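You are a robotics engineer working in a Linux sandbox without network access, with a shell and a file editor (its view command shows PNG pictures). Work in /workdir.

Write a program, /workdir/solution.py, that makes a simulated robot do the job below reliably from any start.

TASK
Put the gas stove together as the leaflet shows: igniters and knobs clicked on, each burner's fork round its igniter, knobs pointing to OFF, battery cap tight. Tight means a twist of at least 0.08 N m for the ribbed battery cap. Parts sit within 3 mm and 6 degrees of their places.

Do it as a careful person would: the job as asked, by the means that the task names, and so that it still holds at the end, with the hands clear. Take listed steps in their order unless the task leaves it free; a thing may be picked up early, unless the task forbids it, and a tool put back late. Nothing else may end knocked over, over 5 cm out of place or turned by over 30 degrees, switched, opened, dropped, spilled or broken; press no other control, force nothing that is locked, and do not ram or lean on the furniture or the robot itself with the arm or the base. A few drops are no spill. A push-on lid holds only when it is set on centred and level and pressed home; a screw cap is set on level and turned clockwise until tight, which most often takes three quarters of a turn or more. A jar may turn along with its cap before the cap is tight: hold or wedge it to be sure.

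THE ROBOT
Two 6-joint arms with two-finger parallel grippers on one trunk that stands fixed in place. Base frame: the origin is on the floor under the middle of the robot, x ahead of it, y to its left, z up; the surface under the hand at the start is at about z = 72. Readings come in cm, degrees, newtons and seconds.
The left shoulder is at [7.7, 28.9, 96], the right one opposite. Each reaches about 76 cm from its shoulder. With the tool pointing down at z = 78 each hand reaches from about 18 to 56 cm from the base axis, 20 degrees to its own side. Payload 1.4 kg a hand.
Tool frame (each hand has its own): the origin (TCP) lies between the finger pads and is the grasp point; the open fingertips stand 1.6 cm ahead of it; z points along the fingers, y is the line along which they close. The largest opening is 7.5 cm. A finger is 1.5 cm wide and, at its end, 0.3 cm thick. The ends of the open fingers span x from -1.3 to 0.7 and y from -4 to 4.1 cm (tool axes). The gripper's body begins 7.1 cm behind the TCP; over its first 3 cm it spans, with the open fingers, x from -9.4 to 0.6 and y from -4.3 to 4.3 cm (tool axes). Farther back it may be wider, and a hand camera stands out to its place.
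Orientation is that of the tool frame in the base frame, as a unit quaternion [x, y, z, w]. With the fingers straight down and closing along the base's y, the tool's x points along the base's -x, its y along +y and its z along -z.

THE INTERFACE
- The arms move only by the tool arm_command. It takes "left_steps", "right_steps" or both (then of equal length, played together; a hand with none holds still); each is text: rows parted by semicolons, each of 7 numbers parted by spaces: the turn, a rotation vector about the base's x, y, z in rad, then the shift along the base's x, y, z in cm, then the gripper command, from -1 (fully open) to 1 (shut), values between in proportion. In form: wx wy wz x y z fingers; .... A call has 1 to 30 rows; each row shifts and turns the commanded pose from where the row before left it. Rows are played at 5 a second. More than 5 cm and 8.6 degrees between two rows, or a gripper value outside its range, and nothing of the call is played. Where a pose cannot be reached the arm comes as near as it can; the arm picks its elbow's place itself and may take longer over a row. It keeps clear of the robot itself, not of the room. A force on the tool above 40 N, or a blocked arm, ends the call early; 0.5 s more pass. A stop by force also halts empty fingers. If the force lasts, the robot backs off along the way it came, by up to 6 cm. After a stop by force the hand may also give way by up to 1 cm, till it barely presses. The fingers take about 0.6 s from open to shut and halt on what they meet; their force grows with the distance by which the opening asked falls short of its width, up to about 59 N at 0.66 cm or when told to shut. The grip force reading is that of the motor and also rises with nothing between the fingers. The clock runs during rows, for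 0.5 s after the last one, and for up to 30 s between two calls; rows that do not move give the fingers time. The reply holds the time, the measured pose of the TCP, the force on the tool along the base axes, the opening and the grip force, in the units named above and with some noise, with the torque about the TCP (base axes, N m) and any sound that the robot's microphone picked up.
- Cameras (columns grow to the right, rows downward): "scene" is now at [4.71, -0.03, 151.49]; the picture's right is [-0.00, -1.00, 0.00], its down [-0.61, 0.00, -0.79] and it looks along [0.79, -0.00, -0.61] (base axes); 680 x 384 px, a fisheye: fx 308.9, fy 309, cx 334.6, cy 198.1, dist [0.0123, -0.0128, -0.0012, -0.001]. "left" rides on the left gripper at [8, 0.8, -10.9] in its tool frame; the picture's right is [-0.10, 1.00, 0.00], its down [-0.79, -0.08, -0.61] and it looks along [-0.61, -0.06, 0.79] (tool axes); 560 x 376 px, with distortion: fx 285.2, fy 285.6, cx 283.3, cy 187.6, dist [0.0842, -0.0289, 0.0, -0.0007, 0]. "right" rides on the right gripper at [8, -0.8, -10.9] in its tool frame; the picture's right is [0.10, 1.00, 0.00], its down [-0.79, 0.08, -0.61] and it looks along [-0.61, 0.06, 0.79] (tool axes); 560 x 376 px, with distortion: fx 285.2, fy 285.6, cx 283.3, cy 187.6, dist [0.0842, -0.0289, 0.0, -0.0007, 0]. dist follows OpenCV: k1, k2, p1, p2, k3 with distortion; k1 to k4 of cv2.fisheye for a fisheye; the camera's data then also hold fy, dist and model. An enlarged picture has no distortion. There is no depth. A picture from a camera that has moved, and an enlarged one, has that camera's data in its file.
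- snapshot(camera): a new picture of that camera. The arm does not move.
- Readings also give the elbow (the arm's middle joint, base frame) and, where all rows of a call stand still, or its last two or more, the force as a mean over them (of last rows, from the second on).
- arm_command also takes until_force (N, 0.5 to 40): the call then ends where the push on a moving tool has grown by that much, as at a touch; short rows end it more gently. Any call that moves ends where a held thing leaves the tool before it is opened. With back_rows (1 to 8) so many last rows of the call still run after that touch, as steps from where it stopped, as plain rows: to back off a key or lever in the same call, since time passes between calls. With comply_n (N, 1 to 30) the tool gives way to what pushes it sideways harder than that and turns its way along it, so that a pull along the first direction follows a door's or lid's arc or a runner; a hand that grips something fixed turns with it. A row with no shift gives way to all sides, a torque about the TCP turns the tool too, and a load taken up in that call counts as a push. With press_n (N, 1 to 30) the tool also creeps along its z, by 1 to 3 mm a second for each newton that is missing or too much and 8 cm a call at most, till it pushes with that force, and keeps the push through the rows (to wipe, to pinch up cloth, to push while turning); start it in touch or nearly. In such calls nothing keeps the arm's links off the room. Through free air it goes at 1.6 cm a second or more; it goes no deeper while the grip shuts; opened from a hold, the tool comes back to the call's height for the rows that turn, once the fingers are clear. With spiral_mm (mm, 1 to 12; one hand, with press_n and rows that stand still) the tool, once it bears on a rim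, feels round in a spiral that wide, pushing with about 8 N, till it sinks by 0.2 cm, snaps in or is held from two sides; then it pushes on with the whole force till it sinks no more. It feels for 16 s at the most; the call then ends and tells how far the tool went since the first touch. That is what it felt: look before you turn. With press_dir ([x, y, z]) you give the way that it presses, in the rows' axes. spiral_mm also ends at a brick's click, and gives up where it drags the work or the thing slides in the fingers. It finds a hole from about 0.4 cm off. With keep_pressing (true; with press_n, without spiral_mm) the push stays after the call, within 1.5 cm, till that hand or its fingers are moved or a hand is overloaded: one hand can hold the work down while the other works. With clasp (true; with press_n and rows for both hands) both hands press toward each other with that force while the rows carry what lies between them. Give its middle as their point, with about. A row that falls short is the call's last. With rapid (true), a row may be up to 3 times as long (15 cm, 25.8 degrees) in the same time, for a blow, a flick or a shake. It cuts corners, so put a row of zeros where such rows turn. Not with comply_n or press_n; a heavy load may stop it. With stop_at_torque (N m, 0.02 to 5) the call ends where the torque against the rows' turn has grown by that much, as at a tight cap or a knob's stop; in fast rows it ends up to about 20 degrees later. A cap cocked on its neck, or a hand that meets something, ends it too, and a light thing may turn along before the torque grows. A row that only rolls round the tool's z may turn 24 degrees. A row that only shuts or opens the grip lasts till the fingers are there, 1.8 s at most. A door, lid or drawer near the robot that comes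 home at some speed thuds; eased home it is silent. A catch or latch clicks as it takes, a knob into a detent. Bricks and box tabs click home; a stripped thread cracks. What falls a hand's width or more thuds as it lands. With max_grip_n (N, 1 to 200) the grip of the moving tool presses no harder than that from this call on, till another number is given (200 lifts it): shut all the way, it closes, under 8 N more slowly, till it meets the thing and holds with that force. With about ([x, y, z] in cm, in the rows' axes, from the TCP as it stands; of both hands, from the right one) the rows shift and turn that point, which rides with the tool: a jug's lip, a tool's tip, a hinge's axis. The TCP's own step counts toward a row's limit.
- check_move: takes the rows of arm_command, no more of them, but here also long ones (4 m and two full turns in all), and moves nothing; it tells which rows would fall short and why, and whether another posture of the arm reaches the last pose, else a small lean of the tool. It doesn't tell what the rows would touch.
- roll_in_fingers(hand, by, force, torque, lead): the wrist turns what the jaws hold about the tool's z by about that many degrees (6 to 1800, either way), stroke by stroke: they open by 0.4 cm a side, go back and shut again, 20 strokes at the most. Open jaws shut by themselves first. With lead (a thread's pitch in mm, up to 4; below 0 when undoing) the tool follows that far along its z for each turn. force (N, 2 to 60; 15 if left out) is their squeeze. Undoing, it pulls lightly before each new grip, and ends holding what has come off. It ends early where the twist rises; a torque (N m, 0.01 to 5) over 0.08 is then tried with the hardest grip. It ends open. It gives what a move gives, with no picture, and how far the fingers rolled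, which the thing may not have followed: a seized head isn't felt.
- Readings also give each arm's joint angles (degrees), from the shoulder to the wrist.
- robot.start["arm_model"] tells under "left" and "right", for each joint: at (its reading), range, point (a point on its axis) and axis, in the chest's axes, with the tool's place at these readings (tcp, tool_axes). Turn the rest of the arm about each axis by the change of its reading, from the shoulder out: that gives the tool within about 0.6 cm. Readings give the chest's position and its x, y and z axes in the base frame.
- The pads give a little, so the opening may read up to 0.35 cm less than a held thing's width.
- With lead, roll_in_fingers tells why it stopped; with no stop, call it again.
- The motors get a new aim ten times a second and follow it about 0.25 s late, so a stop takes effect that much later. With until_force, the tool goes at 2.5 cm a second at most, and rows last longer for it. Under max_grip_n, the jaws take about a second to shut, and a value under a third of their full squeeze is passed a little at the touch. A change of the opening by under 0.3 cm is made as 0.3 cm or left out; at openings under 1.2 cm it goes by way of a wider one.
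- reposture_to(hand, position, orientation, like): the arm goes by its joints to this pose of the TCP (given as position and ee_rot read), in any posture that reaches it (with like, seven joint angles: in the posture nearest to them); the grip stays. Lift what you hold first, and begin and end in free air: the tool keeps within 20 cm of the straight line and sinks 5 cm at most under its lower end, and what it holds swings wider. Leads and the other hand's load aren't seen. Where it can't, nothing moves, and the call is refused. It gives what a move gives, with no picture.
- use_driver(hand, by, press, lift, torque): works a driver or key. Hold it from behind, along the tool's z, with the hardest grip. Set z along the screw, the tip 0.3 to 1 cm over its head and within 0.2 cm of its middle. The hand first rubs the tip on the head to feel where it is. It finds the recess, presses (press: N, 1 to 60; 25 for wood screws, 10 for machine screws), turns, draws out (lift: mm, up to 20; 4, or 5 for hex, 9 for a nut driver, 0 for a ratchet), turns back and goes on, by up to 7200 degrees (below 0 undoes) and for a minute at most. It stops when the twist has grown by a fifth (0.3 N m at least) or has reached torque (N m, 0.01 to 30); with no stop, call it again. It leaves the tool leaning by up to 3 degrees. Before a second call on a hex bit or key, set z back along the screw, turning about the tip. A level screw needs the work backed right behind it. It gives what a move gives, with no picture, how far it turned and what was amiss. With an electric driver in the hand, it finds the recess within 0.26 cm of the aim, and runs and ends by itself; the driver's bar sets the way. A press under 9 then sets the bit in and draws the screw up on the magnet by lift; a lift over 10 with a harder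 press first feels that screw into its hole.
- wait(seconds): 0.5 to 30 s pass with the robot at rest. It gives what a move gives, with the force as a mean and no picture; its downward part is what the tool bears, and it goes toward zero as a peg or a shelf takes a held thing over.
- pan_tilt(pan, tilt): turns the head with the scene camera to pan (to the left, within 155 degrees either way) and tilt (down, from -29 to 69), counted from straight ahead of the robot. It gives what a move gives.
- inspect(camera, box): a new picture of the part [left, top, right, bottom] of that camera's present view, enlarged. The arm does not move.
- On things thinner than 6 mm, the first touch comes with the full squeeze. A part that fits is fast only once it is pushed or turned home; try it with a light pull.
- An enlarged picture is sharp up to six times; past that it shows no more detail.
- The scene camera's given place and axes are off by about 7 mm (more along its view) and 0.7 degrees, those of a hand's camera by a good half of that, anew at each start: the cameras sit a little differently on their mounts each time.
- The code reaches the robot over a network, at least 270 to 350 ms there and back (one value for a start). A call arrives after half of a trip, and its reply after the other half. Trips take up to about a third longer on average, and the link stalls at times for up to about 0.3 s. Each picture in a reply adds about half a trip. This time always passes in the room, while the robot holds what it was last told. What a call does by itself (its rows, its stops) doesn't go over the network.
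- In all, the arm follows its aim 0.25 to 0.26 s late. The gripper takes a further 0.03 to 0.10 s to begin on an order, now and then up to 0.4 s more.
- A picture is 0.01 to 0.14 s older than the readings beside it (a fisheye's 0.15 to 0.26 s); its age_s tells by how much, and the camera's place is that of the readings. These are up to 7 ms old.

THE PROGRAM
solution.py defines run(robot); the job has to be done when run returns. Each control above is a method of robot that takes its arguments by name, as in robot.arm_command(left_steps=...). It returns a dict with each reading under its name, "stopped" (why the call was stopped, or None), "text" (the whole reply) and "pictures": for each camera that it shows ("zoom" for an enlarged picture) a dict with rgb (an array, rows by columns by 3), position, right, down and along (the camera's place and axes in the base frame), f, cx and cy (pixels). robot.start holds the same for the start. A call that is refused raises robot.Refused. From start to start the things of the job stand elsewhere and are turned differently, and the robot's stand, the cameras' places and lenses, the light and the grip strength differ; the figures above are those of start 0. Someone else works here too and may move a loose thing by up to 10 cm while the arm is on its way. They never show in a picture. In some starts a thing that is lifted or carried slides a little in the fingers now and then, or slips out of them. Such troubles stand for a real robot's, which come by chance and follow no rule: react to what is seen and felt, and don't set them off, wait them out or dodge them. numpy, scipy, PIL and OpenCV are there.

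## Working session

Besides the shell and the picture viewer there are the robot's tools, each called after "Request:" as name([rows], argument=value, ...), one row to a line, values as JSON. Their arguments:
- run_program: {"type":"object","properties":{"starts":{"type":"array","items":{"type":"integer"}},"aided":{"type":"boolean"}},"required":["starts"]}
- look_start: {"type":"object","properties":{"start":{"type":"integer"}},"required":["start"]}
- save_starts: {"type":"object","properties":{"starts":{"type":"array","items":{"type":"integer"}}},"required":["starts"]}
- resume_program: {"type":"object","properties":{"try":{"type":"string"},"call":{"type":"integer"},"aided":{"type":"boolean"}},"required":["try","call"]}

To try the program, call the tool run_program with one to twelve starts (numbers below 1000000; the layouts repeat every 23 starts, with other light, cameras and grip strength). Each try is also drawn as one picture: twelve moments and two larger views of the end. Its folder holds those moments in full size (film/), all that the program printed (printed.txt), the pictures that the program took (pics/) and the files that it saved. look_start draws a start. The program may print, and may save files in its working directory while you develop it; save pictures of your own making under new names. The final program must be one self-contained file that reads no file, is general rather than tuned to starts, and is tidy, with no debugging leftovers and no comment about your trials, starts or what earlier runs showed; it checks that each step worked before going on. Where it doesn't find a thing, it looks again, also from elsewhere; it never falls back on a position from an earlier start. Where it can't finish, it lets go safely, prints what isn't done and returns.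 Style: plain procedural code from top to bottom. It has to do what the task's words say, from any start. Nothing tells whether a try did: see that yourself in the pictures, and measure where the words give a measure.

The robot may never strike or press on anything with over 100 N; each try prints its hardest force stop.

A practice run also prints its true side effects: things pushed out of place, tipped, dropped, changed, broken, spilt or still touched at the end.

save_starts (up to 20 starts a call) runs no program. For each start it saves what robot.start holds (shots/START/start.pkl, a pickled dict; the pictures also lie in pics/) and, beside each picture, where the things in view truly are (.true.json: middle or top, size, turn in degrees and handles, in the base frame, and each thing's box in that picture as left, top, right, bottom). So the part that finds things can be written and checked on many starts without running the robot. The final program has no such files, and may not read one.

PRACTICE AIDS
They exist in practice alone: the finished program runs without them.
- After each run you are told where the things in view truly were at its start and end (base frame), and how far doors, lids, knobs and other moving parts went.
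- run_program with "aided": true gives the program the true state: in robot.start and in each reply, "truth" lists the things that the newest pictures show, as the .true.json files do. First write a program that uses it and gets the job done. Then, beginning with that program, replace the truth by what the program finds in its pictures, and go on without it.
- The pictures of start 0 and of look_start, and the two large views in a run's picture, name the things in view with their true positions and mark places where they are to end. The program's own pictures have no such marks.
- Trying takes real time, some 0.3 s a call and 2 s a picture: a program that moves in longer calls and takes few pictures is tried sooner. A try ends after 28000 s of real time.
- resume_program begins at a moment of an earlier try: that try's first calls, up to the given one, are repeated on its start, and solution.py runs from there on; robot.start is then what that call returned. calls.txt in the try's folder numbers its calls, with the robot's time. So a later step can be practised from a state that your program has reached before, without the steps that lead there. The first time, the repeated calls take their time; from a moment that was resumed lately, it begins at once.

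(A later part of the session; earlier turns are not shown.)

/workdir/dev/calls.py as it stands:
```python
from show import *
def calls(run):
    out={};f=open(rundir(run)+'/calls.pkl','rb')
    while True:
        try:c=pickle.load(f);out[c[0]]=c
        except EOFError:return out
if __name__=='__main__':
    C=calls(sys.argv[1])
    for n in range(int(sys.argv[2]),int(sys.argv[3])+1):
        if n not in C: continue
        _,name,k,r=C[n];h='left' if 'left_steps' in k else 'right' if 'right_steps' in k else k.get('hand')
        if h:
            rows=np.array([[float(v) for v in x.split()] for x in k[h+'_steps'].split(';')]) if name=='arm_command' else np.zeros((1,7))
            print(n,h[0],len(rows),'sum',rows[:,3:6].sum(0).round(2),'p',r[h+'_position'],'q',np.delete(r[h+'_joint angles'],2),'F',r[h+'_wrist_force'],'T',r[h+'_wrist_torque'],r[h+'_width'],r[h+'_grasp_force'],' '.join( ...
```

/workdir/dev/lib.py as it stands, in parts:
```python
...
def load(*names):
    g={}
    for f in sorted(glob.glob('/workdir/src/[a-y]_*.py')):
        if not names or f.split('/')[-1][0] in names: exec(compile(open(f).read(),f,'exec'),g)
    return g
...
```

```bash
cd /workdir/dev; python show.py 24_start3 4 340 138 141 151 165 167 174 176; grep "^.|1[56][0-9] " ../runs/024_start3/notes.txt | grep -v sighting | cut -c1-140; python calls.py 24_start3 163 167 | cut -c1-200; python - <<'E'
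import pickle,numpy as np
L=pickle.load(open('layouts.pkl','rb'));print(type(L),list(L)[:3] if hasattr(L,'keys') else L[0])
l=L[0];print(l if not hasattr(l,'keys') else {k:v for k,v in list(l.items())[:3]})
E
```

```text
4|150 glide right 70.87 [-0.24,-1.45,0.8,-1.,-0.8,-0.78] [0.03,0.01,-0.34,0.06,-0.35,-0.02]
1|151 thing battery cap 0.30 [-0.21,0.11,9.07,-0.65,-0.37,-0.07] 0.18
0|151 SETBACK the battery cap is not where it was
4|157 glide right 23.36 [-0.4,0.,0.,0.,0.,0.] [-0.45,-0.27,-1.16,0.25,0.16,-0.23]
1|162 scene 0.95 [-0.47,0.03,-0.01,-0.02,-0.01,0.28]
1|162 lost []
1|162 plan battery cap True 133.95 right 58.00
4|164 glide right 69.83 [-0.09,1.45,0.8,-1.,-0.15,-0.11] [0.18,0.27,0.45,-0.05,-0.23,-0.03]
1|165 thing battery cap 0.90 [-0.37,-0.11,-1.25,0.26,-0.6,0.16] 0.13
4|166 glide right 71.47 [-0.31,1.45,-0.8,1.,0.8,0.4] [0.02,0.35,-1.35,0.96,-0.17,-0.1]
1|167 thing battery cap 0.23 [0.1,0.12,0.3,0.05,0.11,0.05] 0.17
0|167 SETBACK the battery cap is not seen well
163 r 30 sum [ 68.23  18.99 -16.72] p [75.29, -33.88, 84.58] q [  0.3  70.9  41.1  11.  108.   13. ] F [-7.0, -0.6, 0.6] T [-0.08, 0.07, 0.07] 5.25 0.2 
164 r 4 sum [-0.48 -0.43 -7.2 ] p [75.71, -34.1, 78.38] q [1.00e-01 7.79e+01 4.20e+01 2.20e+00 1.08e+02 1.28e+01] F [0.9, -0.3, 0.9] T [0.0, 0.05, 0.0] 5.25 0.1 
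166 r 8 sum [ 1.2  -1.12 -1.78] p [77.3, -34.94, 76.94] q [ -0.4  89.6  22.2   8.8 109.   13. ] F [-9.3, 0.4, 2.4] T [0.0, -0.09, 0.1] 5.25 0.0 
<class 'dict'> [0, 1, 2]
(array([[ 0.08649755,  0.99625206,  0.        , 61.39086751],
       [-0.99625206,  0.08649755,  0.        ,  6.13552221],
       [ 0.        ,  0.        ,  1.        , 72.        ],
       [ 0.        ,  0.        ,  0.        ,  1.        ]]), [{'kind': 'pan support', 'pose': array([[ 9.92343801e-01,  1.23500320e-01, -1.20488682e-03,
         6.30241980e+01],
       [-1.23501262e-01,  9.92344138e-01, -7.41146314e-04,
         5.27617066e+01],
       [ 1.10413057e-03,  8.84276993e-04,  9.99998999e-01,
         7.20317797e+01],
       [ 0.00000000e+00,  0.00000000e+00,  0.00000000e+00,
         1.00000000e+00]])}, {'kind': 'pan support', 'pose': array([[ 9.99409004e-01,  3.43616067e-02, -9.60475406e-04,
         6.53853191e+01],
       [-3.43611979e-02,  9.99409383e-01,  4.38931507e-04,
        -4.28300514e+01],
       [ 9.74990525e-04, -4.05669015e-04,  9.99999442e-01,
         7.20254281e+01],
       [ 0.00000000e+00,  0.00000000e+00,  0.00000000e+00,
         1.00000000e+00]])}, {'kind': 'drip ring', 'pose': array([[ 9.99912513e-01, -1.32153386e-02,  5.65999534e-04,
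         4.14503910e+01],
       [ 1.32154343e-02,  9.99912659e-01, -1.65646788e-04,
         4.59646916e+01],
       [-5.63761020e-04,  1.73112226e-04,  9.99999826e-01,
         7.19977084e+01],
       [ 0.00000000e+00,  0.00000000e+00,  0.00000000e+00,
         1.00000000e+00]])}, {'kind': 'drip ring', 'pose': array([[ 9.99913063e-01,  1.31813149e-02, -3.45672722e-04,
         4.53674651e+01],
       [-1.31812978e-02,  9.99913122e-01,  5.16893936e-05,
        -4.21903244e+01],
       [ 3.46324025e-04, -4.71284848e-05,  9.99999939e-01,
         7.20288747e+01],
       [ 0.00000000e+00,  0.00000000e+00,  0.00000000e+00,
         1.00000000e+00]])}, {'kind': 'rack', 'pose': array([[-2.64032185e-01, -9.64513834e-01, -2.63029987e-04,
         3.92386658e+01],
       [ 9.64513867e-01, -2.64032197e-01,  1.15527890e-05,
         7.45192101e+00],
       [-8.05912102e-05, -2.50645762e-04,  9.99999965e-01,
         7.20077017e+01],
       [ 0.00000000e+00,  0.00000000e+00,  0.00000000e+00,
         1.00000000e+00]])}, {'kind': 'mixer tube', 'pose': array([[-2.64032185e-01, -9.64513834e-01, -2.63029987e-04,
         4.18788298e+01],
       [ 9.64513867e-01, -2.64032197e-01,  1.15527890e-05,
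        -2.19321072e+00],
       [-8.05912102e-05, -2.50645762e-04,  9.99999965e-01,
         7.26085076e+01],
       [ 0.00000000e+00,  0.00000000e+00,  0.00000000e+00,
         1.00000000e+00]]), 'slot': ('mixer tube', (-10, 0, 0.6))}, {'kind': 'igniter', 'pose': array([[-2.64032185e-01, -9.64513834e-01, -2.63029987e-04,
         4.05585636e+01],
       [ 9.64513867e-01, -2.64032197e-01,  1.15527890e-05,
         2.62936323e+00],
       [-8.05912102e-05, -2.50645762e-04,  9.99999965e-01,
         7.30081046e+01],
       [ 0.00000000e+00,  0.00000000e+00,  0.00000000e+00,
         1.00000000e+00]]), 'slot': ('igniter', (-5, 0, 1))}, {'kind': 'battery', 'pose': array([[-2.64032185e-01, -9.64513834e-01, -2.63029987e-04,
         3.92385079e+01],
       [ 9.64513867e-01, -2.64032197e-01,  1.15527890e-05,
         7.45192794e+00],
       [-8.05912102e-05, -2.50645762e-04,  9.99999965e-01,
         7.26077017e+01],
       [ 0.00000000e+00,  0.00000000e+00,  0.00000000e+00,
         1.00000000e+00]]), 'slot': ('battery', (0, 0, 0.6))}, {'kind': 'igniter', 'pose': array([[-2.64032185e-01, -9.64513834e-01, -2.63029987e-04,
         3.79182418e+01],
       [ 9.64513867e-01, -2.64032197e-01,  1.15527890e-05,
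         1.22745019e+01],
       [-8.05912102e-05, -2.50645762e-04,  9.99999965e-01,
         7.30072987e+01],
       [ 0.00000000e+00,  0.00000000e+00,  0.00000000e+00,
         1.00000000e+00]]), 'slot': ('igniter', (5, 0, 1))}, {'kind': 'mixer tube', 'pose': array([[-2.64032185e-01, -9.64513834e-01, -2.63029987e-04,
         3.65981861e+01],
       [ 9.64513867e-01, -2.64032197e-01,  1.15527890e-05,
         1.70970666e+01],
       [-8.05912102e-05, -2.50645762e-04,  9.99999965e-01,
         7.26068958e+01],
       [ 0.00000000e+00,  0.00000000e+00,  0.00000000e+00,
         1.00000000e+00]]), 'slot': ('mixer tube', (10, 0, 0.6))}, {'kind': 'large burner cap', 'pose': array([[ 9.99999995e-01,  9.43874405e-05,  2.84826895e-05,
         3.76402324e+01],
       [-9.43861067e-05,  9.99999994e-01, -4.68270303e-05,
         3.18683516e+01],
       [-2.84871092e-05,  4.68243417e-05,  9.99999998e-01,
         7.19972880e+01],
       [ 0.00000000e+00,  0.00000000e+00,  0.00000000e+00,
         1.00000000e+00]])}, {'kind': 'small burner cap', 'pose': array([[ 9.99670327e-01, -2.56756098e-02, -1.96597651e-05,
         3.72208105e+01],
       [ 2.56756094e-02,  9.99670327e-01, -2.02424384e-05,
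        -2.18194724e+01],
       [ 2.01730207e-05,  1.97309886e-05,  1.00000000e+00,
         7.20074993e+01],
       [ 0.00000000e+00,  0.00000000e+00,  0.00000000e+00,
         1.00000000e+00]])}, {'kind': 'large flame ring', 'pose': array([[ 9.95792484e-01, -9.16361589e-02, -3.78327787e-04,
         4.96435614e+01],
       [ 9.16360650e-02,  9.95792531e-01, -2.58649676e-04,
         3.33898064e+01],
       [ 4.00437647e-04,  2.22892934e-04,  9.99999895e-01,
         7.20116576e+01],
       [ 0.00000000e+00,  0.00000000e+00,  0.00000000e+00,
         1.00000000e+00]])}, {'kind': 'bezel', 'pose': array([[ 9.98722987e-01, -5.05207651e-02, -2.17573707e-04,
         3.53270325e+01],
       [ 5.05206970e-02,  9.98722967e-01, -3.07700499e-04,
         2.35418992e+01],
       [ 2.32841123e-04,  2.96315586e-04,  9.99999929e-01,
         7.19852786e+01],
       [ 0.00000000e+00,  0.00000000e+00,  0.00000000e+00,
         1.00000000e+00]])}, {'kind': 'bezel', 'pose': array([[ 9.99999977e-01, -7.18154486e-05, -2.02163968e-04,
         3.98584129e+01],
       [ 7.18991863e-05,  9.99999912e-01,  4.14230359e-04,
        -1.39342358e+01],
       [ 2.02134202e-04, -4.14244885e-04,  9.99999894e-01,
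         7.19963959e+01],
       [ 0.00000000e+00,  0.00000000e+00,  0.00000000e+00,
         1.00000000e+00]])}, {'kind': 'small flame ring', 'pose': array([[ 9.96138521e-01,  8.77952045e-02, -2.21702403e-04,
         4.73281355e+01],
       [-8.77952830e-02,  9.96138469e-01, -3.73252238e-04,
        -2.35764650e+01],
       [ 1.88076535e-04,  3.91275357e-04,  9.99999906e-01,
         7.20109800e+01],
       [ 0.00000000e+00,  0.00000000e+00,  0.00000000e+00,
         1.00000000e+00]])}, {'kind': 'large burner head', 'pose': array([[ 4.38713889e-01,  8.98626781e-01, -1.79208795e-04,
         5.95360857e+01],
       [-8.98626799e-01,  4.38713881e-01, -8.45257563e-05,
         3.42676173e+01],
       [ 2.66427763e-06,  1.98124449e-04,  9.99999980e-01,
         7.19984202e+01],
       [ 0.00000000e+00,  0.00000000e+00,  0.00000000e+00,
         1.00000000e+00]])}, {'kind': 'small burner head', 'pose': array([[ 1.42426995e-01,  9.89805219e-01, -4.24674438e-04,
         5.80860295e+01],
       [-9.89805247e-01,  1.42427125e-01,  2.93793024e-04,
        -2.78209052e+01],
       [ 3.51283028e-04,  3.78500930e-04,  9.99999867e-01,
         7.19794741e+01],
       [ 0.00000000e+00,  0.00000000e+00,  0.00000000e+00,
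         1.00000000e+00]])}, {'kind': 'battery cap', 'pose': array([[ 9.97408419e-01, -7.19474665e-02, -8.58431263e-05,
         7.79225299e+01],
       [ 7.19474593e-02,  9.97408420e-01, -8.40082324e-05,
        -3.19891648e+01],
       [ 9.16648364e-05,  7.76143234e-05,  9.99999993e-01,
         7.20054781e+01],
       [ 0.00000000e+00,  0.00000000e+00,  0.00000000e+00,
         1.00000000e+00]])}, {'kind': 'knob', 'pose': array([[-5.07494331e-01,  8.61655094e-01, -4.21064589e-05,
         7.02349739e+01],
       [-8.61655093e-01, -5.07494333e-01, -4.46241789e-05,
         3.66183564e+01],
       [-5.98194404e-05,  1.36347269e-05,  9.99999998e-01,
         7.20035657e+01],
       [ 0.00000000e+00,  0.00000000e+00,  0.00000000e+00,
         1.00000000e+00]])}, {'kind': 'knob', 'pose': array([[ 3.81016436e-01,  9.24568204e-01, -3.33809578e-04,
         6.84746611e+01],
       [-9.24568260e-01,  3.81016443e-01, -4.53103941e-05,
        -2.90585464e+01],
       [ 8.52943885e-05,  3.25893746e-04,  9.99999943e-01,
         7.20126498e+01],
       [ 0.00000000e+00,  0.00000000e+00,  0.00000000e+00,
         1.00000000e+00]])}])
```

View /tmp/m.png

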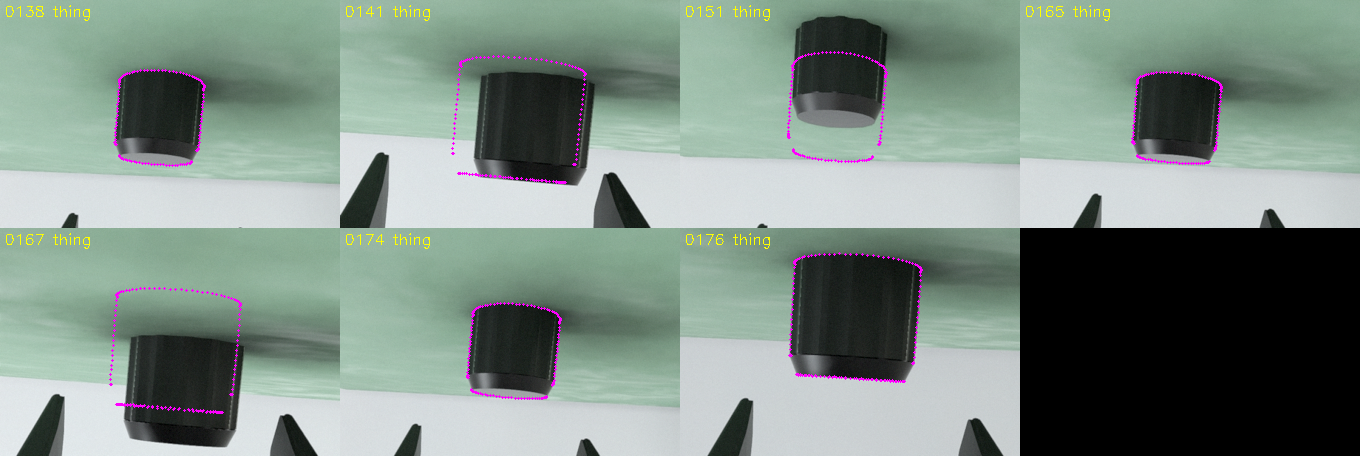

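```bash
cd /workdir; ls; wc -l src/*; cat dev/build.py
```

```text
dev
pics
runs
shots
solution.py
src
start0
   72 src/a_base.py
   88 src/b_shape.py
  162 src/c_parts.py
  141 src/d_vision.py
  158 src/e_find.py
  290 src/f_arm.py
  152 src/g_see.py
  150 src/h_plan.py
  251 src/i_handle.py
   87 src/z_run.py
 1551 total
"""build.py [--final] [--from RUN CALL] [--level N] [--tail file] [NAME=value ...]"""
import sys,glob,base64,os,re
a=sys.argv[1:];os.chdir('/workdir')
parts=[open(f).read().rstrip('\n')+'\n\n\n' for f in sorted(glob.glob('src/[a-z]_*.py'))]
text=''.join(parts).rstrip('\n')+'\n'
if '--final' in a:
    text=''.join(l for l in text.splitlines(True) if not l.rstrip().endswith('# dev'))
else:
    res=None
    if '--from' in a:
        i=a.index('--from');d=glob.glob('runs/%03d_*'%int(a[i+1])+(a[i+3] if len(a)>i+3 and a[i+3].startswith('start') else ''))[0];res=base64.b64encode(open(d+'/state%04d.pkl'%int(a[i+2]),'rb').read())
    lv=int(a[a.index('--level')+1]) if '--level' in a else 1
    import pickle
    if not os.path.exists('dev/keys.txt'):
        K={}
        for s in range(20):
            d=pickle.load(open(f'shots/{s}/start.pkl','rb'));K[round(d['left_position'][1]+d['right_position'][0],2)]=s
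        open('dev/keys.txt','w').write(repr(K))
    text+='\nKEYS='+open('dev/keys.txt').read()
    text+='\n\nLEVEL=%d\nRESUME=%r\nUNTIL=99\n'%(lv,res)+''.join(x+'\n' for x in a if re.match(r'^[A-Z_]+=',x))+open('dev/harness.py').read()
    if '--tail' in a: text+='\n'+open('dev/'+a[a.index('--tail')+1]).read()
import dis,builtins,types
def codes(c):
    yield c
    for k in c.co_consts:
        if isinstance(k,types.CodeType): yield from codes(k)
C=compile(text,'solution.py','exec');defined={i.argval for i in dis.get_instructions(C) if i.opname in('STORE_NAME','STORE_GLOBAL')}|set(dir(builtins))
used={i.argval for c in codes(C) for i in dis.get_instructions(c) if i.opname in('LOAD_GLOBAL','LOAD_NAME')}-{'__name__'}
assert not used-defined,used-defined
if '--final' in a: print('unused',defined-used-set(dir(builtins)))
open('solution.py','w').write(text);print('built',len(text.splitlines()),'lines')
```

```bash
cd /workdir; cat src/a_base.py src/b_shape.py src/c_parts.py
```

```text
"""Assemble the gas stove in the order of its leaflet. Lengths are in cm and angles in degrees."""
import cv2
import numpy as np
from scipy.spatial.transform import Rotation

UP = np.array([0., 0., 1.])
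TABLE = 72.
SIDE = {'left': 1, 'right': -1}


class Setback(Exception):
    """A step did not go as it should."""


# ---------------------------------------------------------------- frames

def turn(vector):
    return Rotation.from_rotvec(np.radians(vector)).as_matrix()


def turn_of(R):
    return np.degrees(Rotation.from_matrix(R).as_rotvec())


def frame(position=(0, 0, 0), R=np.eye(3)):
    T = np.eye(4)
    T[:3, :3], T[:3, 3] = R, position
    return T


def upright(position, yaw=0.):
    return frame(position, turn(UP * yaw))


def inverse(T):
    return frame(-T[:3, :3].T @ T[:3, 3], T[:3, :3].T)


def apply(T, points):
    return np.asarray(points, float) @ T[:3, :3].T + T[:3, 3]


def twist(x, pivot=np.zeros(3)):
    """The motion that turns by x[:3] about the pivot and shifts by x[3:]."""
    R = turn(x[:3])
    return frame(pivot - R @ pivot + x[3:], R)


def twist_of(T, pivot=np.zeros(3)):
    return np.r_[turn_of(T[:3, :3]), apply(T, pivot) - pivot]


def yaw_of(T):
    return np.degrees(np.arctan2(T[1, 0], T[0, 0]))


def lean_of(T):
    return np.degrees(np.arccos(np.clip(T[2, 2], -1, 1)))


def wrap(angle, period=360):
    return (angle + period / 2) % period - period / 2


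def length(vector):
    return np.linalg.norm(vector, axis=-1)


def spread(*deviations):
    return np.diag(np.square(np.array(deviations, float)))


# ---------------------------------------------------------------- shapes

GRAIN = .02


def raster(polygon):
    """A polygon as a bitmap, slightly shrunk so that its own edges never hide behind it."""
    polygon = np.array(polygon, float)
    corner = polygon.min(0) - .2
    cells = np.round((polygon - corner) / GRAIN).astype(np.int32)
    bitmap = np.zeros(cells.max(0)[::-1] + 10, np.uint8)
    cv2.fillPoly(bitmap, [cells], 1)
    return corner, cv2.erode(bitmap, np.ones((5, 5))) > 0


def make_shape(colour, radius, height, profile=None, plates=(), rings=(), walls=(), lines=(), period=0, axes=((0, 0),)):
    """profile: (r, z) polygon turned about each of the axes; plates: ((a, z) polygon, half thickness, yaw, offset).
    rings (x, y, r, z, side), walls (x, y, r, z0, z1) and lines (start, end, side) are the edges that pictures show.
    A side of 1 or -1 keeps an edge only where it faces toward or away from the eye. Of a black shape
    only the outline shows, and its painted lines, whose side is None."""
    step = np.clip(radius / 14, .12, .5)
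    points, tangents, sides = [], [], []
    for x, y, r, z, side in rings:
        a = np.linspace(0, 2 * np.pi, max(20, int(2 * np.pi * r / step)), endpoint=False)
        points.append(np.c_[x + r * np.cos(a), y + r * np.sin(a), z + 0 * a])
        tangents.append(np.c_[-np.sin(a), np.cos(a), 0 * a])
        sides += [side] * len(a)
    for start, end, side in lines:
        along = np.subtract(end, start)
        count = max(2, int(length(along) / step))
        points.append(start + np.outer((np.arange(count) + .5) / count, along))
        tangents.append(np.tile(along / length(along), (count, 1)))
        sides += [side] * count
    return dict(colour=colour, radius=radius, height=height, period=period, walls=walls, axes=axes,
                points=np.vstack(points), tangents=np.vstack(tangents),
                sides=np.array([side or 0 for side in sides]), painted=np.array([side is None for side in sides]),
                profile=profile and raster(profile),
                plates=[(raster(polygon), half, turn(UP * yaw), offset) for polygon, half, yaw, offset in plates])


def lookup(bitmap, a, z):
    corner, cells = bitmap
    return cells[np.clip(((z - corner[1]) / GRAIN + .5).astype(int), 0, cells.shape[0] - 1),
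                 np.clip(((a - corner[0]) / GRAIN + .5).astype(int), 0, cells.shape[1] - 1)]


def inside(shape, points):
    hit = (points[..., 2] > 0) & (points[..., 2] < shape['height']) & (length(points[..., :2]) < shape['radius'] + 2)
    near = points[hit]
    solid = np.zeros(len(near), bool)
    for axis in shape['axes'] if shape['profile'] else ():
        solid |= lookup(shape['profile'], length(near[:, :2] - axis), near[:, 2])
    for bitmap, half, R, offset in shape['plates']:
        local = near @ R
        solid |= (np.abs(local[:, 1] - offset) < half - .04) & lookup(bitmap, local[:, 0], local[:, 2])
    hit[hit] = solid
    return hit


def blocked(shape, points, eye, sense=1):
    """Whether the shape lies between the points and the eye (sense 1) or behind the points (sense -1)."""
    rays = eye - points
    rays *= sense / length(rays)[:, None]
    steps = np.r_[np.arange(.12, 2, .1), np.arange(2, 17, .25)]
    return inside(shape, points[:, None] + steps[:, None] * rays[:, None]).any(1)


def edges(shape, eye):
    """Points and tangents of the edges that an eye sees, in the shape's frame."""
    away = (eye - shape['points'])[:, :2]
    facing = np.sum(np.cross(shape['tangents'], UP)[:, :2] * away, 1) / length(away)
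    keep = (shape['sides'] == 0) | (shape['sides'] * facing > .15)
    points, tangents = [shape['points'][keep]], [shape['tangents'][keep]]
    for x, y, r, z0, z1 in shape['walls']:
        away = eye[:2] - (x, y)
        z = np.linspace(z0, z1, max(2, int((z1 - z0) / .12)) + 2)[1:-1]
        for sense in (1, -1):
            a = np.arctan2(away[1], away[0]) + sense * np.arccos(min(1, r / length(away)))
            points.append(np.c_[x + r * np.cos(a) + 0 * z, y + r * np.sin(a) + 0 * z, z])
            tangents.append(np.tile(UP, (len(z), 1)))
    points, tangents = np.vstack(points), np.vstack(tangents)
    seen = ~blocked(shape, points, eye)
    if shape['colour'] == 'black':
        painted = np.r_[shape['painted'][keep], np.zeros(len(points) - keep.sum(), bool)]
        seen &= painted | ~blocked(shape, points, eye, -1)
    return points[seen], tangents[seen]


def centred(*items):
    return [(0, 0, *item) for item in items]


def box(a0, a1, z0, z1):
    return [(a0, z0), (a1, z0), (a1, z1), (a0, z1)]


def path(corners, side=0):
    return [(start, end, side) for start, end in zip(corners, corners[1:])]


def plate_edges(outline, half, yaw):
    lines = [line for y in (half, -half) for line in path([(a, y, z) for a, z in outline])]
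    lines += [((a, -half, z), (a, half, z), 0) for a, z in outline[1:-1]]
    return [(turn(UP * yaw) @ start, turn(UP * yaw) @ end, side) for start, end, side in lines]


# The stove's frame: x to its right, y to its back, the origin on the table under its middle.
TOP, BURNER_X, BURNER_Y, PANEL_Y, FOOT = 6.2, 10., 3.72, -8.088, 5.55
IGNITER_Y = {-1: BURNER_Y - 3.76, 1: BURNER_Y - 3.165}


def stove_shape():
    rings = [(0, PANEL_Y, 1.035, TOP, 1), (0, PANEL_Y, 1.035, TOP + .74, -1)]
    walls = [(0, PANEL_Y, 1.035, TOP + .1, TOP + .64)]
    for side in (-1, 1):
        x, y = side * BURNER_X, BURNER_Y
        rings += [(x, y, 5.966, TOP, 0), (x, y, 5.966, 3.2, -1), (x, y, 1.613, 5.155, 0), (x, y, .955, 5.005, 0),
                  (x, IGNITER_Y[side], .807, 4.765, 0), (x, IGNITER_Y[side], .34, 4.665, 0),
                  (x, PANEL_Y, 1.455, TOP + .71, -1)]
        walls.append((x, PANEL_Y, .3, TOP + .9, TOP + 1.6))
        for foot in [(x + a, y + b, .778) for a in (-FOOT, FOOT) for b in (-FOOT, FOOT)]:
            rings += [(*foot, TOP, 1), (*foot, TOP + .455, -1)]
            walls.append((*foot, TOP + .05, TOP + .4))
    rim = path([(20.39, -12, 6.1), (20.39, 12, 6.1)], -1) + path([(19, 13, 6.1), (-19, 13, 6.1)], -1)
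    rim += path([(-20.39, 12, 6.1), (-20.39, -12, 6.1)], -1)
    well = [(0, 0), (9.2, 0), (9.2, TOP), (5.97, TOP), (5.97, 3.2), (1.61, 3.2), (1.61, 5.15), (1.1, 5.15), (1.1, 3), (0, 3)]
    return make_shape('light', 23, TOP, well, [(box(-20.4, 20.4, 0, TOP), 5, 0, -8)], rings, walls, rim, 360,
                      ((-BURNER_X, BURNER_Y), (BURNER_X, BURNER_Y)))


def head_shape(r):
    tip, fork = -1.36 - r, []
    for a, b in ((.625, 1.085), (-.625, -1.085)):
        fork += path([(a, .1 - r, 2.3), (a, tip, 2.3), (a, tip, 1.58), (b, tip, 1.58), (b, tip, 2.3), (b, .3 - r, 2.3)])
        fork += path([(a, tip, 2.3), (b, tip, 2.3)])
    profile = [(.93, 0), (1.5, 0), (1.5, 1.5), (r, 1.5), (r, 2.3), (r - .78, 2.3), (r - .78, 2.68), (r - .88, 2.8),
               (r - 1.165, 2.8), (r - 1.165, 2.3), (.93, 2.3)]
    rings = centred((r, 2.3, 0), (r, 1.5, 1), (1.5, 0, 1), (r - 1.165, 2.8, 0), (.93, 2.3, 0), (r - .78, 2.3, 1))
    return make_shape('light', r, 2.8, profile, [(box(r - .3, -tip, 1.58, 2.3), .23, -90, y) for y in (.855, -.855)],
                      rings, centred((r, 1.5, 2.3), (1.5, 0, 1.5)), fork, 360)


def flame_ring_shape(r):
    return make_shape('brass', r, 1.3, box(r - .57, r, 0, 1.3), walls=centred((r, 0, 1.26)),
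                      rings=centred((r - .04, 1.3, -1), (r, 1.26, 1), (r, 0, 1), (r - .56, 1.3, 1), (r - .57, 0, -1)))


def cap_shape(r):
    return make_shape('black', r, 1.5, [(0, 0), (r - .9, 0), (r - .9, .5), (r, .5), (r, 1.25), (0, 1.5)],
                      rings=centred((r, 1.25, 0), (r, .5, 0)), walls=centred((r, .5, 1.25)))


def knob_shape():
    fin = [(-1.59, .92), (-1.59, 2.6), (1.59, 2.6), (1.59, .92)]
    pointer = path([(.17, -1.5, 2.61), (.17, -.14, 2.61), (-.17, -.14, 2.61), (-.17, -1.5, 2.61)], None)
    pointer += [((x, -1.62, 1.2), (x, -1.62, 2.45), None) for x in (.17, -.17)]
    return make_shape('black', 1.785, 2.6, box(0, 1.785, 0, .92), [(box(-1.59, 1.59, .5, 2.6), .45, 90, 0)],
                      centred((1.785, 0, 0), (1.785, .92, 0)), centred((1.785, 0, .92)),
                      plate_edges(fin, .45, 90) + pointer, 360)


def support_shape():
    prong = [(8.24, 2.38), (8.24, 4.9), (2.22, 4.9), (2.22, 4.07), (7.21, 4.07), (7.21, 2.38)]
    yaws = (45, 135, 225, 315)
    plates = [(outline, half, yaw, 0) for yaw in yaws for outline, half in ((prong, .284), (box(7.52, 8.18, 0, 2), .33))]
    return make_shape('black', 8.27, 4.9, box(7.37, 8.274, 1.75, 2.38), plates,
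                      centred(*[(r, z, 0) for r in (7.37, 8.274) for z in (1.75, 2.38)]),
                      [(x, y, .39, .3, 1.75) for x in (-FOOT, FOOT) for y in (-FOOT, FOOT)],
                      [line for yaw in yaws for line in plate_edges(prong, .284, yaw)], 90)


def fingers_shape(opening):
    outline = [(-4.32, .167, -2.54), (-.84, 0, 1.48), (.47, 0, 1.56), (.47, .29, 1.56), (.47, .77, -1.1), (.47, 1.59, -3.04)]
    return make_shape('light', 1, 0, lines=[line for side in (1, -1) for line in
                                            path([(x, side * (opening / 2 + y), z) for x, y, z in outline])])


RACK_CORNERS = [(-12, -2), (12, -2), (12, 2), (-12, 2), (-12, -2)]
SHAPES = {
    'stove': stove_shape(),
    'rack': make_shape('brass', 11, 2, plates=[(box(-12, 12, 0, 2), 2, 0, 0)], period=180,
                       lines=path([(*c, 1.97) for c in RACK_CORNERS]) + path([(*c, 0) for c in RACK_CORNERS], 1)),
    'igniter': make_shape('light', .5, 4.8, [(0, 0), (.3, 0), (.3, 1.03), (.5, 1.03), (.5, 3.9), (.3, 4.3), (.1, 4.3),
                                             (.1, 4.8), (0, 4.8)],
                          rings=centred((.17, .03, 1), (.518, 1.03, 1), (.3, 4.345, 0), (.1, 4.83, -1)),
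                          walls=centred((.3, .25, 1.03), (.518, 1.03, 3.9), (.1, 4.4, 4.8))),
    'mixer tube': make_shape('brass', .9, 4, box(.66, .9, 0, 4), walls=centred((.9, .1, 3.9)),
                             rings=centred((.88, 3.97, -1), (.66, 4, 0), (.9, .1, 1))),
    'battery': make_shape('brass', .7, 5, box(0, .7, 0, 4.85), walls=centred((.7, 0, 4.85)),
                          rings=centred((.7, 4.85, 0), (.7, 3.2, 1), (.7, 0, 1))),
    'drip ring': make_shape('light', 6.8, 1.8, [(4.58, 0), (5.9, 0), (5.9, 1.1), (6.8, 1.1), (6.8, 1.8), (6.48, 1.8), (4.58, .3)],
                            rings=centred((4.58, 0, -1), (4.58, .29, 0), (5.68, 1.15, -1), (6.79, 1.8, 0), (6.79, 1.09, 1))),
    'large burner head': head_shape(2.893), 'small burner head': head_shape(2.293),
    'large flame ring': flame_ring_shape(2.846), 'small flame ring': flame_ring_shape(2.246),
    'large burner cap': cap_shape(2.925), 'small burner cap': cap_shape(2.325),
    'bezel': make_shape('light', 2.3, .8, [(1.51, 0), (2.28, 0), (2.28, .72), (2.2, .8), (1.59, .8), (1.51, .72)],
                        rings=centred((2.2, .8, 0), (2.28, .72, 1), (2.28, 0, 1), (1.59, .8, 0), (1.51, .72, -1), (1.51, 0, -1))),
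    'knob': knob_shape(),
    'battery cap': make_shape('black', 1.5, 2.6, [(0, 0), (1.5, 0), (1.5, 2.14), (1.31, 2.6), (0, 2.6)],
                              rings=centred((1.5, 0, 0), (1.5, 2.14, 0), (1.31, 2.6, 0)), walls=centred((1.5, 0, 2.14))),
    'pan support': support_shape(),
}
ON_TABLE = ['rack', 'battery cap', *2 * ['drip ring', 'bezel', 'knob', 'pan support'],
            *[size + part for size in ('large ', 'small ') for part in ('burner head', 'flame ring', 'burner cap')]]
IN_RACK = [('mixer tube', (-10, 0, .6)), ('igniter', (-5, 0, 1)), ('battery', (0, 0, .6)), ('igniter', (5, 0, 1)),
           ('mixer tube', (10, 0, .6))]
# Convex pieces of a finger: x, z, and how far its inner and outer faces lie from the jaw's plane.
FINGER_PIECES = [[(-.86, 1.5, 0, .32), (.48, 1.58, 0, .32), (.48, -1.1, 0, .8), (-4.4, -2.5, .1, 1.9), (.48, -3, 0, 1.65)],
                 [(-4.4, -2.5, .1, 1.9), (.48, -3, 0, 1.65), (-9.9, -4, 0, 2.9), (-9.9, -8, 0, 2.9), (.6, -8, 0, 2.6)],
                 [(x, z, -4, .6) for x in (-9.4, .6) for z in (-6.3, -9)]]


def handling(width, tip, rims=(), hover=1., weight=.3, grip=25, push=0, aim=.07, stop=0., steep=60, play=2.2, rests=False):
    """How a part is handled. tip: the fingertips' height over its bottom; rims: how high over its seat it meets a rim,
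    and how low it must then get; hover: how high it must be to clear what it goes over; push: the force for a click;
    aim: the miss allowed; stop: how high over its seat it is let go; steep: the tool's greatest tilt;
    play: how much wider the fingers open; rests: whether the fingertips come to rest on something before they shut."""
    return dict(width=width, tip=tip, rims=rims, hover=hover, weight=weight, grip=grip, push=push, aim=aim, stop=stop,
                steep=steep, play=play, rests=rests or not tip)


HANDLING = {
    'igniter': handling(1., 1.9, [(.97, .55)], 3., .05, 45, 16, .05),
    'mixer tube': handling(1.8, 2.3, [(1.95, 1.5)], 3.8, .15),
    'drip ring': handling(.8, .5, [(1.1, .9)], 4.8, .6, 45, aim=.1, stop=.6, steep=0, play=1.1),
    'large burner head': handling(5.79, 0, [(2.05, 1.6)], 3.9, .8),
    'small burner head': handling(4.59, 0, [(2.05, 1.6)], 3.9, .5),
    'large flame ring': handling(5.69, 0, [(.5, .25)], 2.4, .7),
    'small flame ring': handling(4.49, 0, [(.5, .25)], 2.4, .5),
    'large burner cap': handling(5.85, 0, [(.5, .75)], 2.4, .7, stop=.3),
    'small burner cap': handling(4.65, 0, [(.5, .75)], 2.4, .5, stop=.3),
    'bezel': handling(4.56, 0, [(.71, .35)], 2.9, .1),
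    'battery': handling(1.4, 3.4, [(3.75, 3.3)], 5.6, .25, stop=.7),
    'knob': handling(1., 1.13, [(.8, .46)], 2.7, .15, 45, 16, steep=30, play=1.4, rests=True),
    'battery cap': handling(3., 1., [(2., 1.6), (.65, .95)], 3.8, .1, 15, stop=.65, steep=35),
    'pan support': handling(.57, 3.8, [(.45, .23)], 3., 3.2, 55, aim=.1),
}
# How parts are gripped that are only brought nearer.
FETCHING = {kind: part for kind, part in HANDLING.items() if not part['tip'] or kind == 'pan support'}
FETCHING.update({'knob': handling(3.57, 0, weight=.15, play=1.6), 'battery cap': handling(3., 1.4, weight=.1, grip=15)})


def seat_of(kind, side):
    """Where a part belongs in the stove's frame, on its left (side -1) or right (side 1)."""
    x = side * BURNER_X
    places = {'igniter': (x, IGNITER_Y.get(side), 3.8), 'tube': (x, BURNER_Y, 3.2), 'drip ring': (x, BURNER_Y, 5.1),
              'head': (x, BURNER_Y, 5.16), 'flame ring': (x, BURNER_Y, 7.46), 'burner cap': (x, BURNER_Y, 8.26),
              'bezel': (x, PANEL_Y, TOP), 'knob': (x, PANEL_Y, 7.1), 'battery': (0, PANEL_Y, 3.19),
              'battery cap': (0, PANEL_Y, TOP), 'support': (x, BURNER_Y, TOP)}
    return next(frame(place) for name, place in places.items() if kind.endswith(name))
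```

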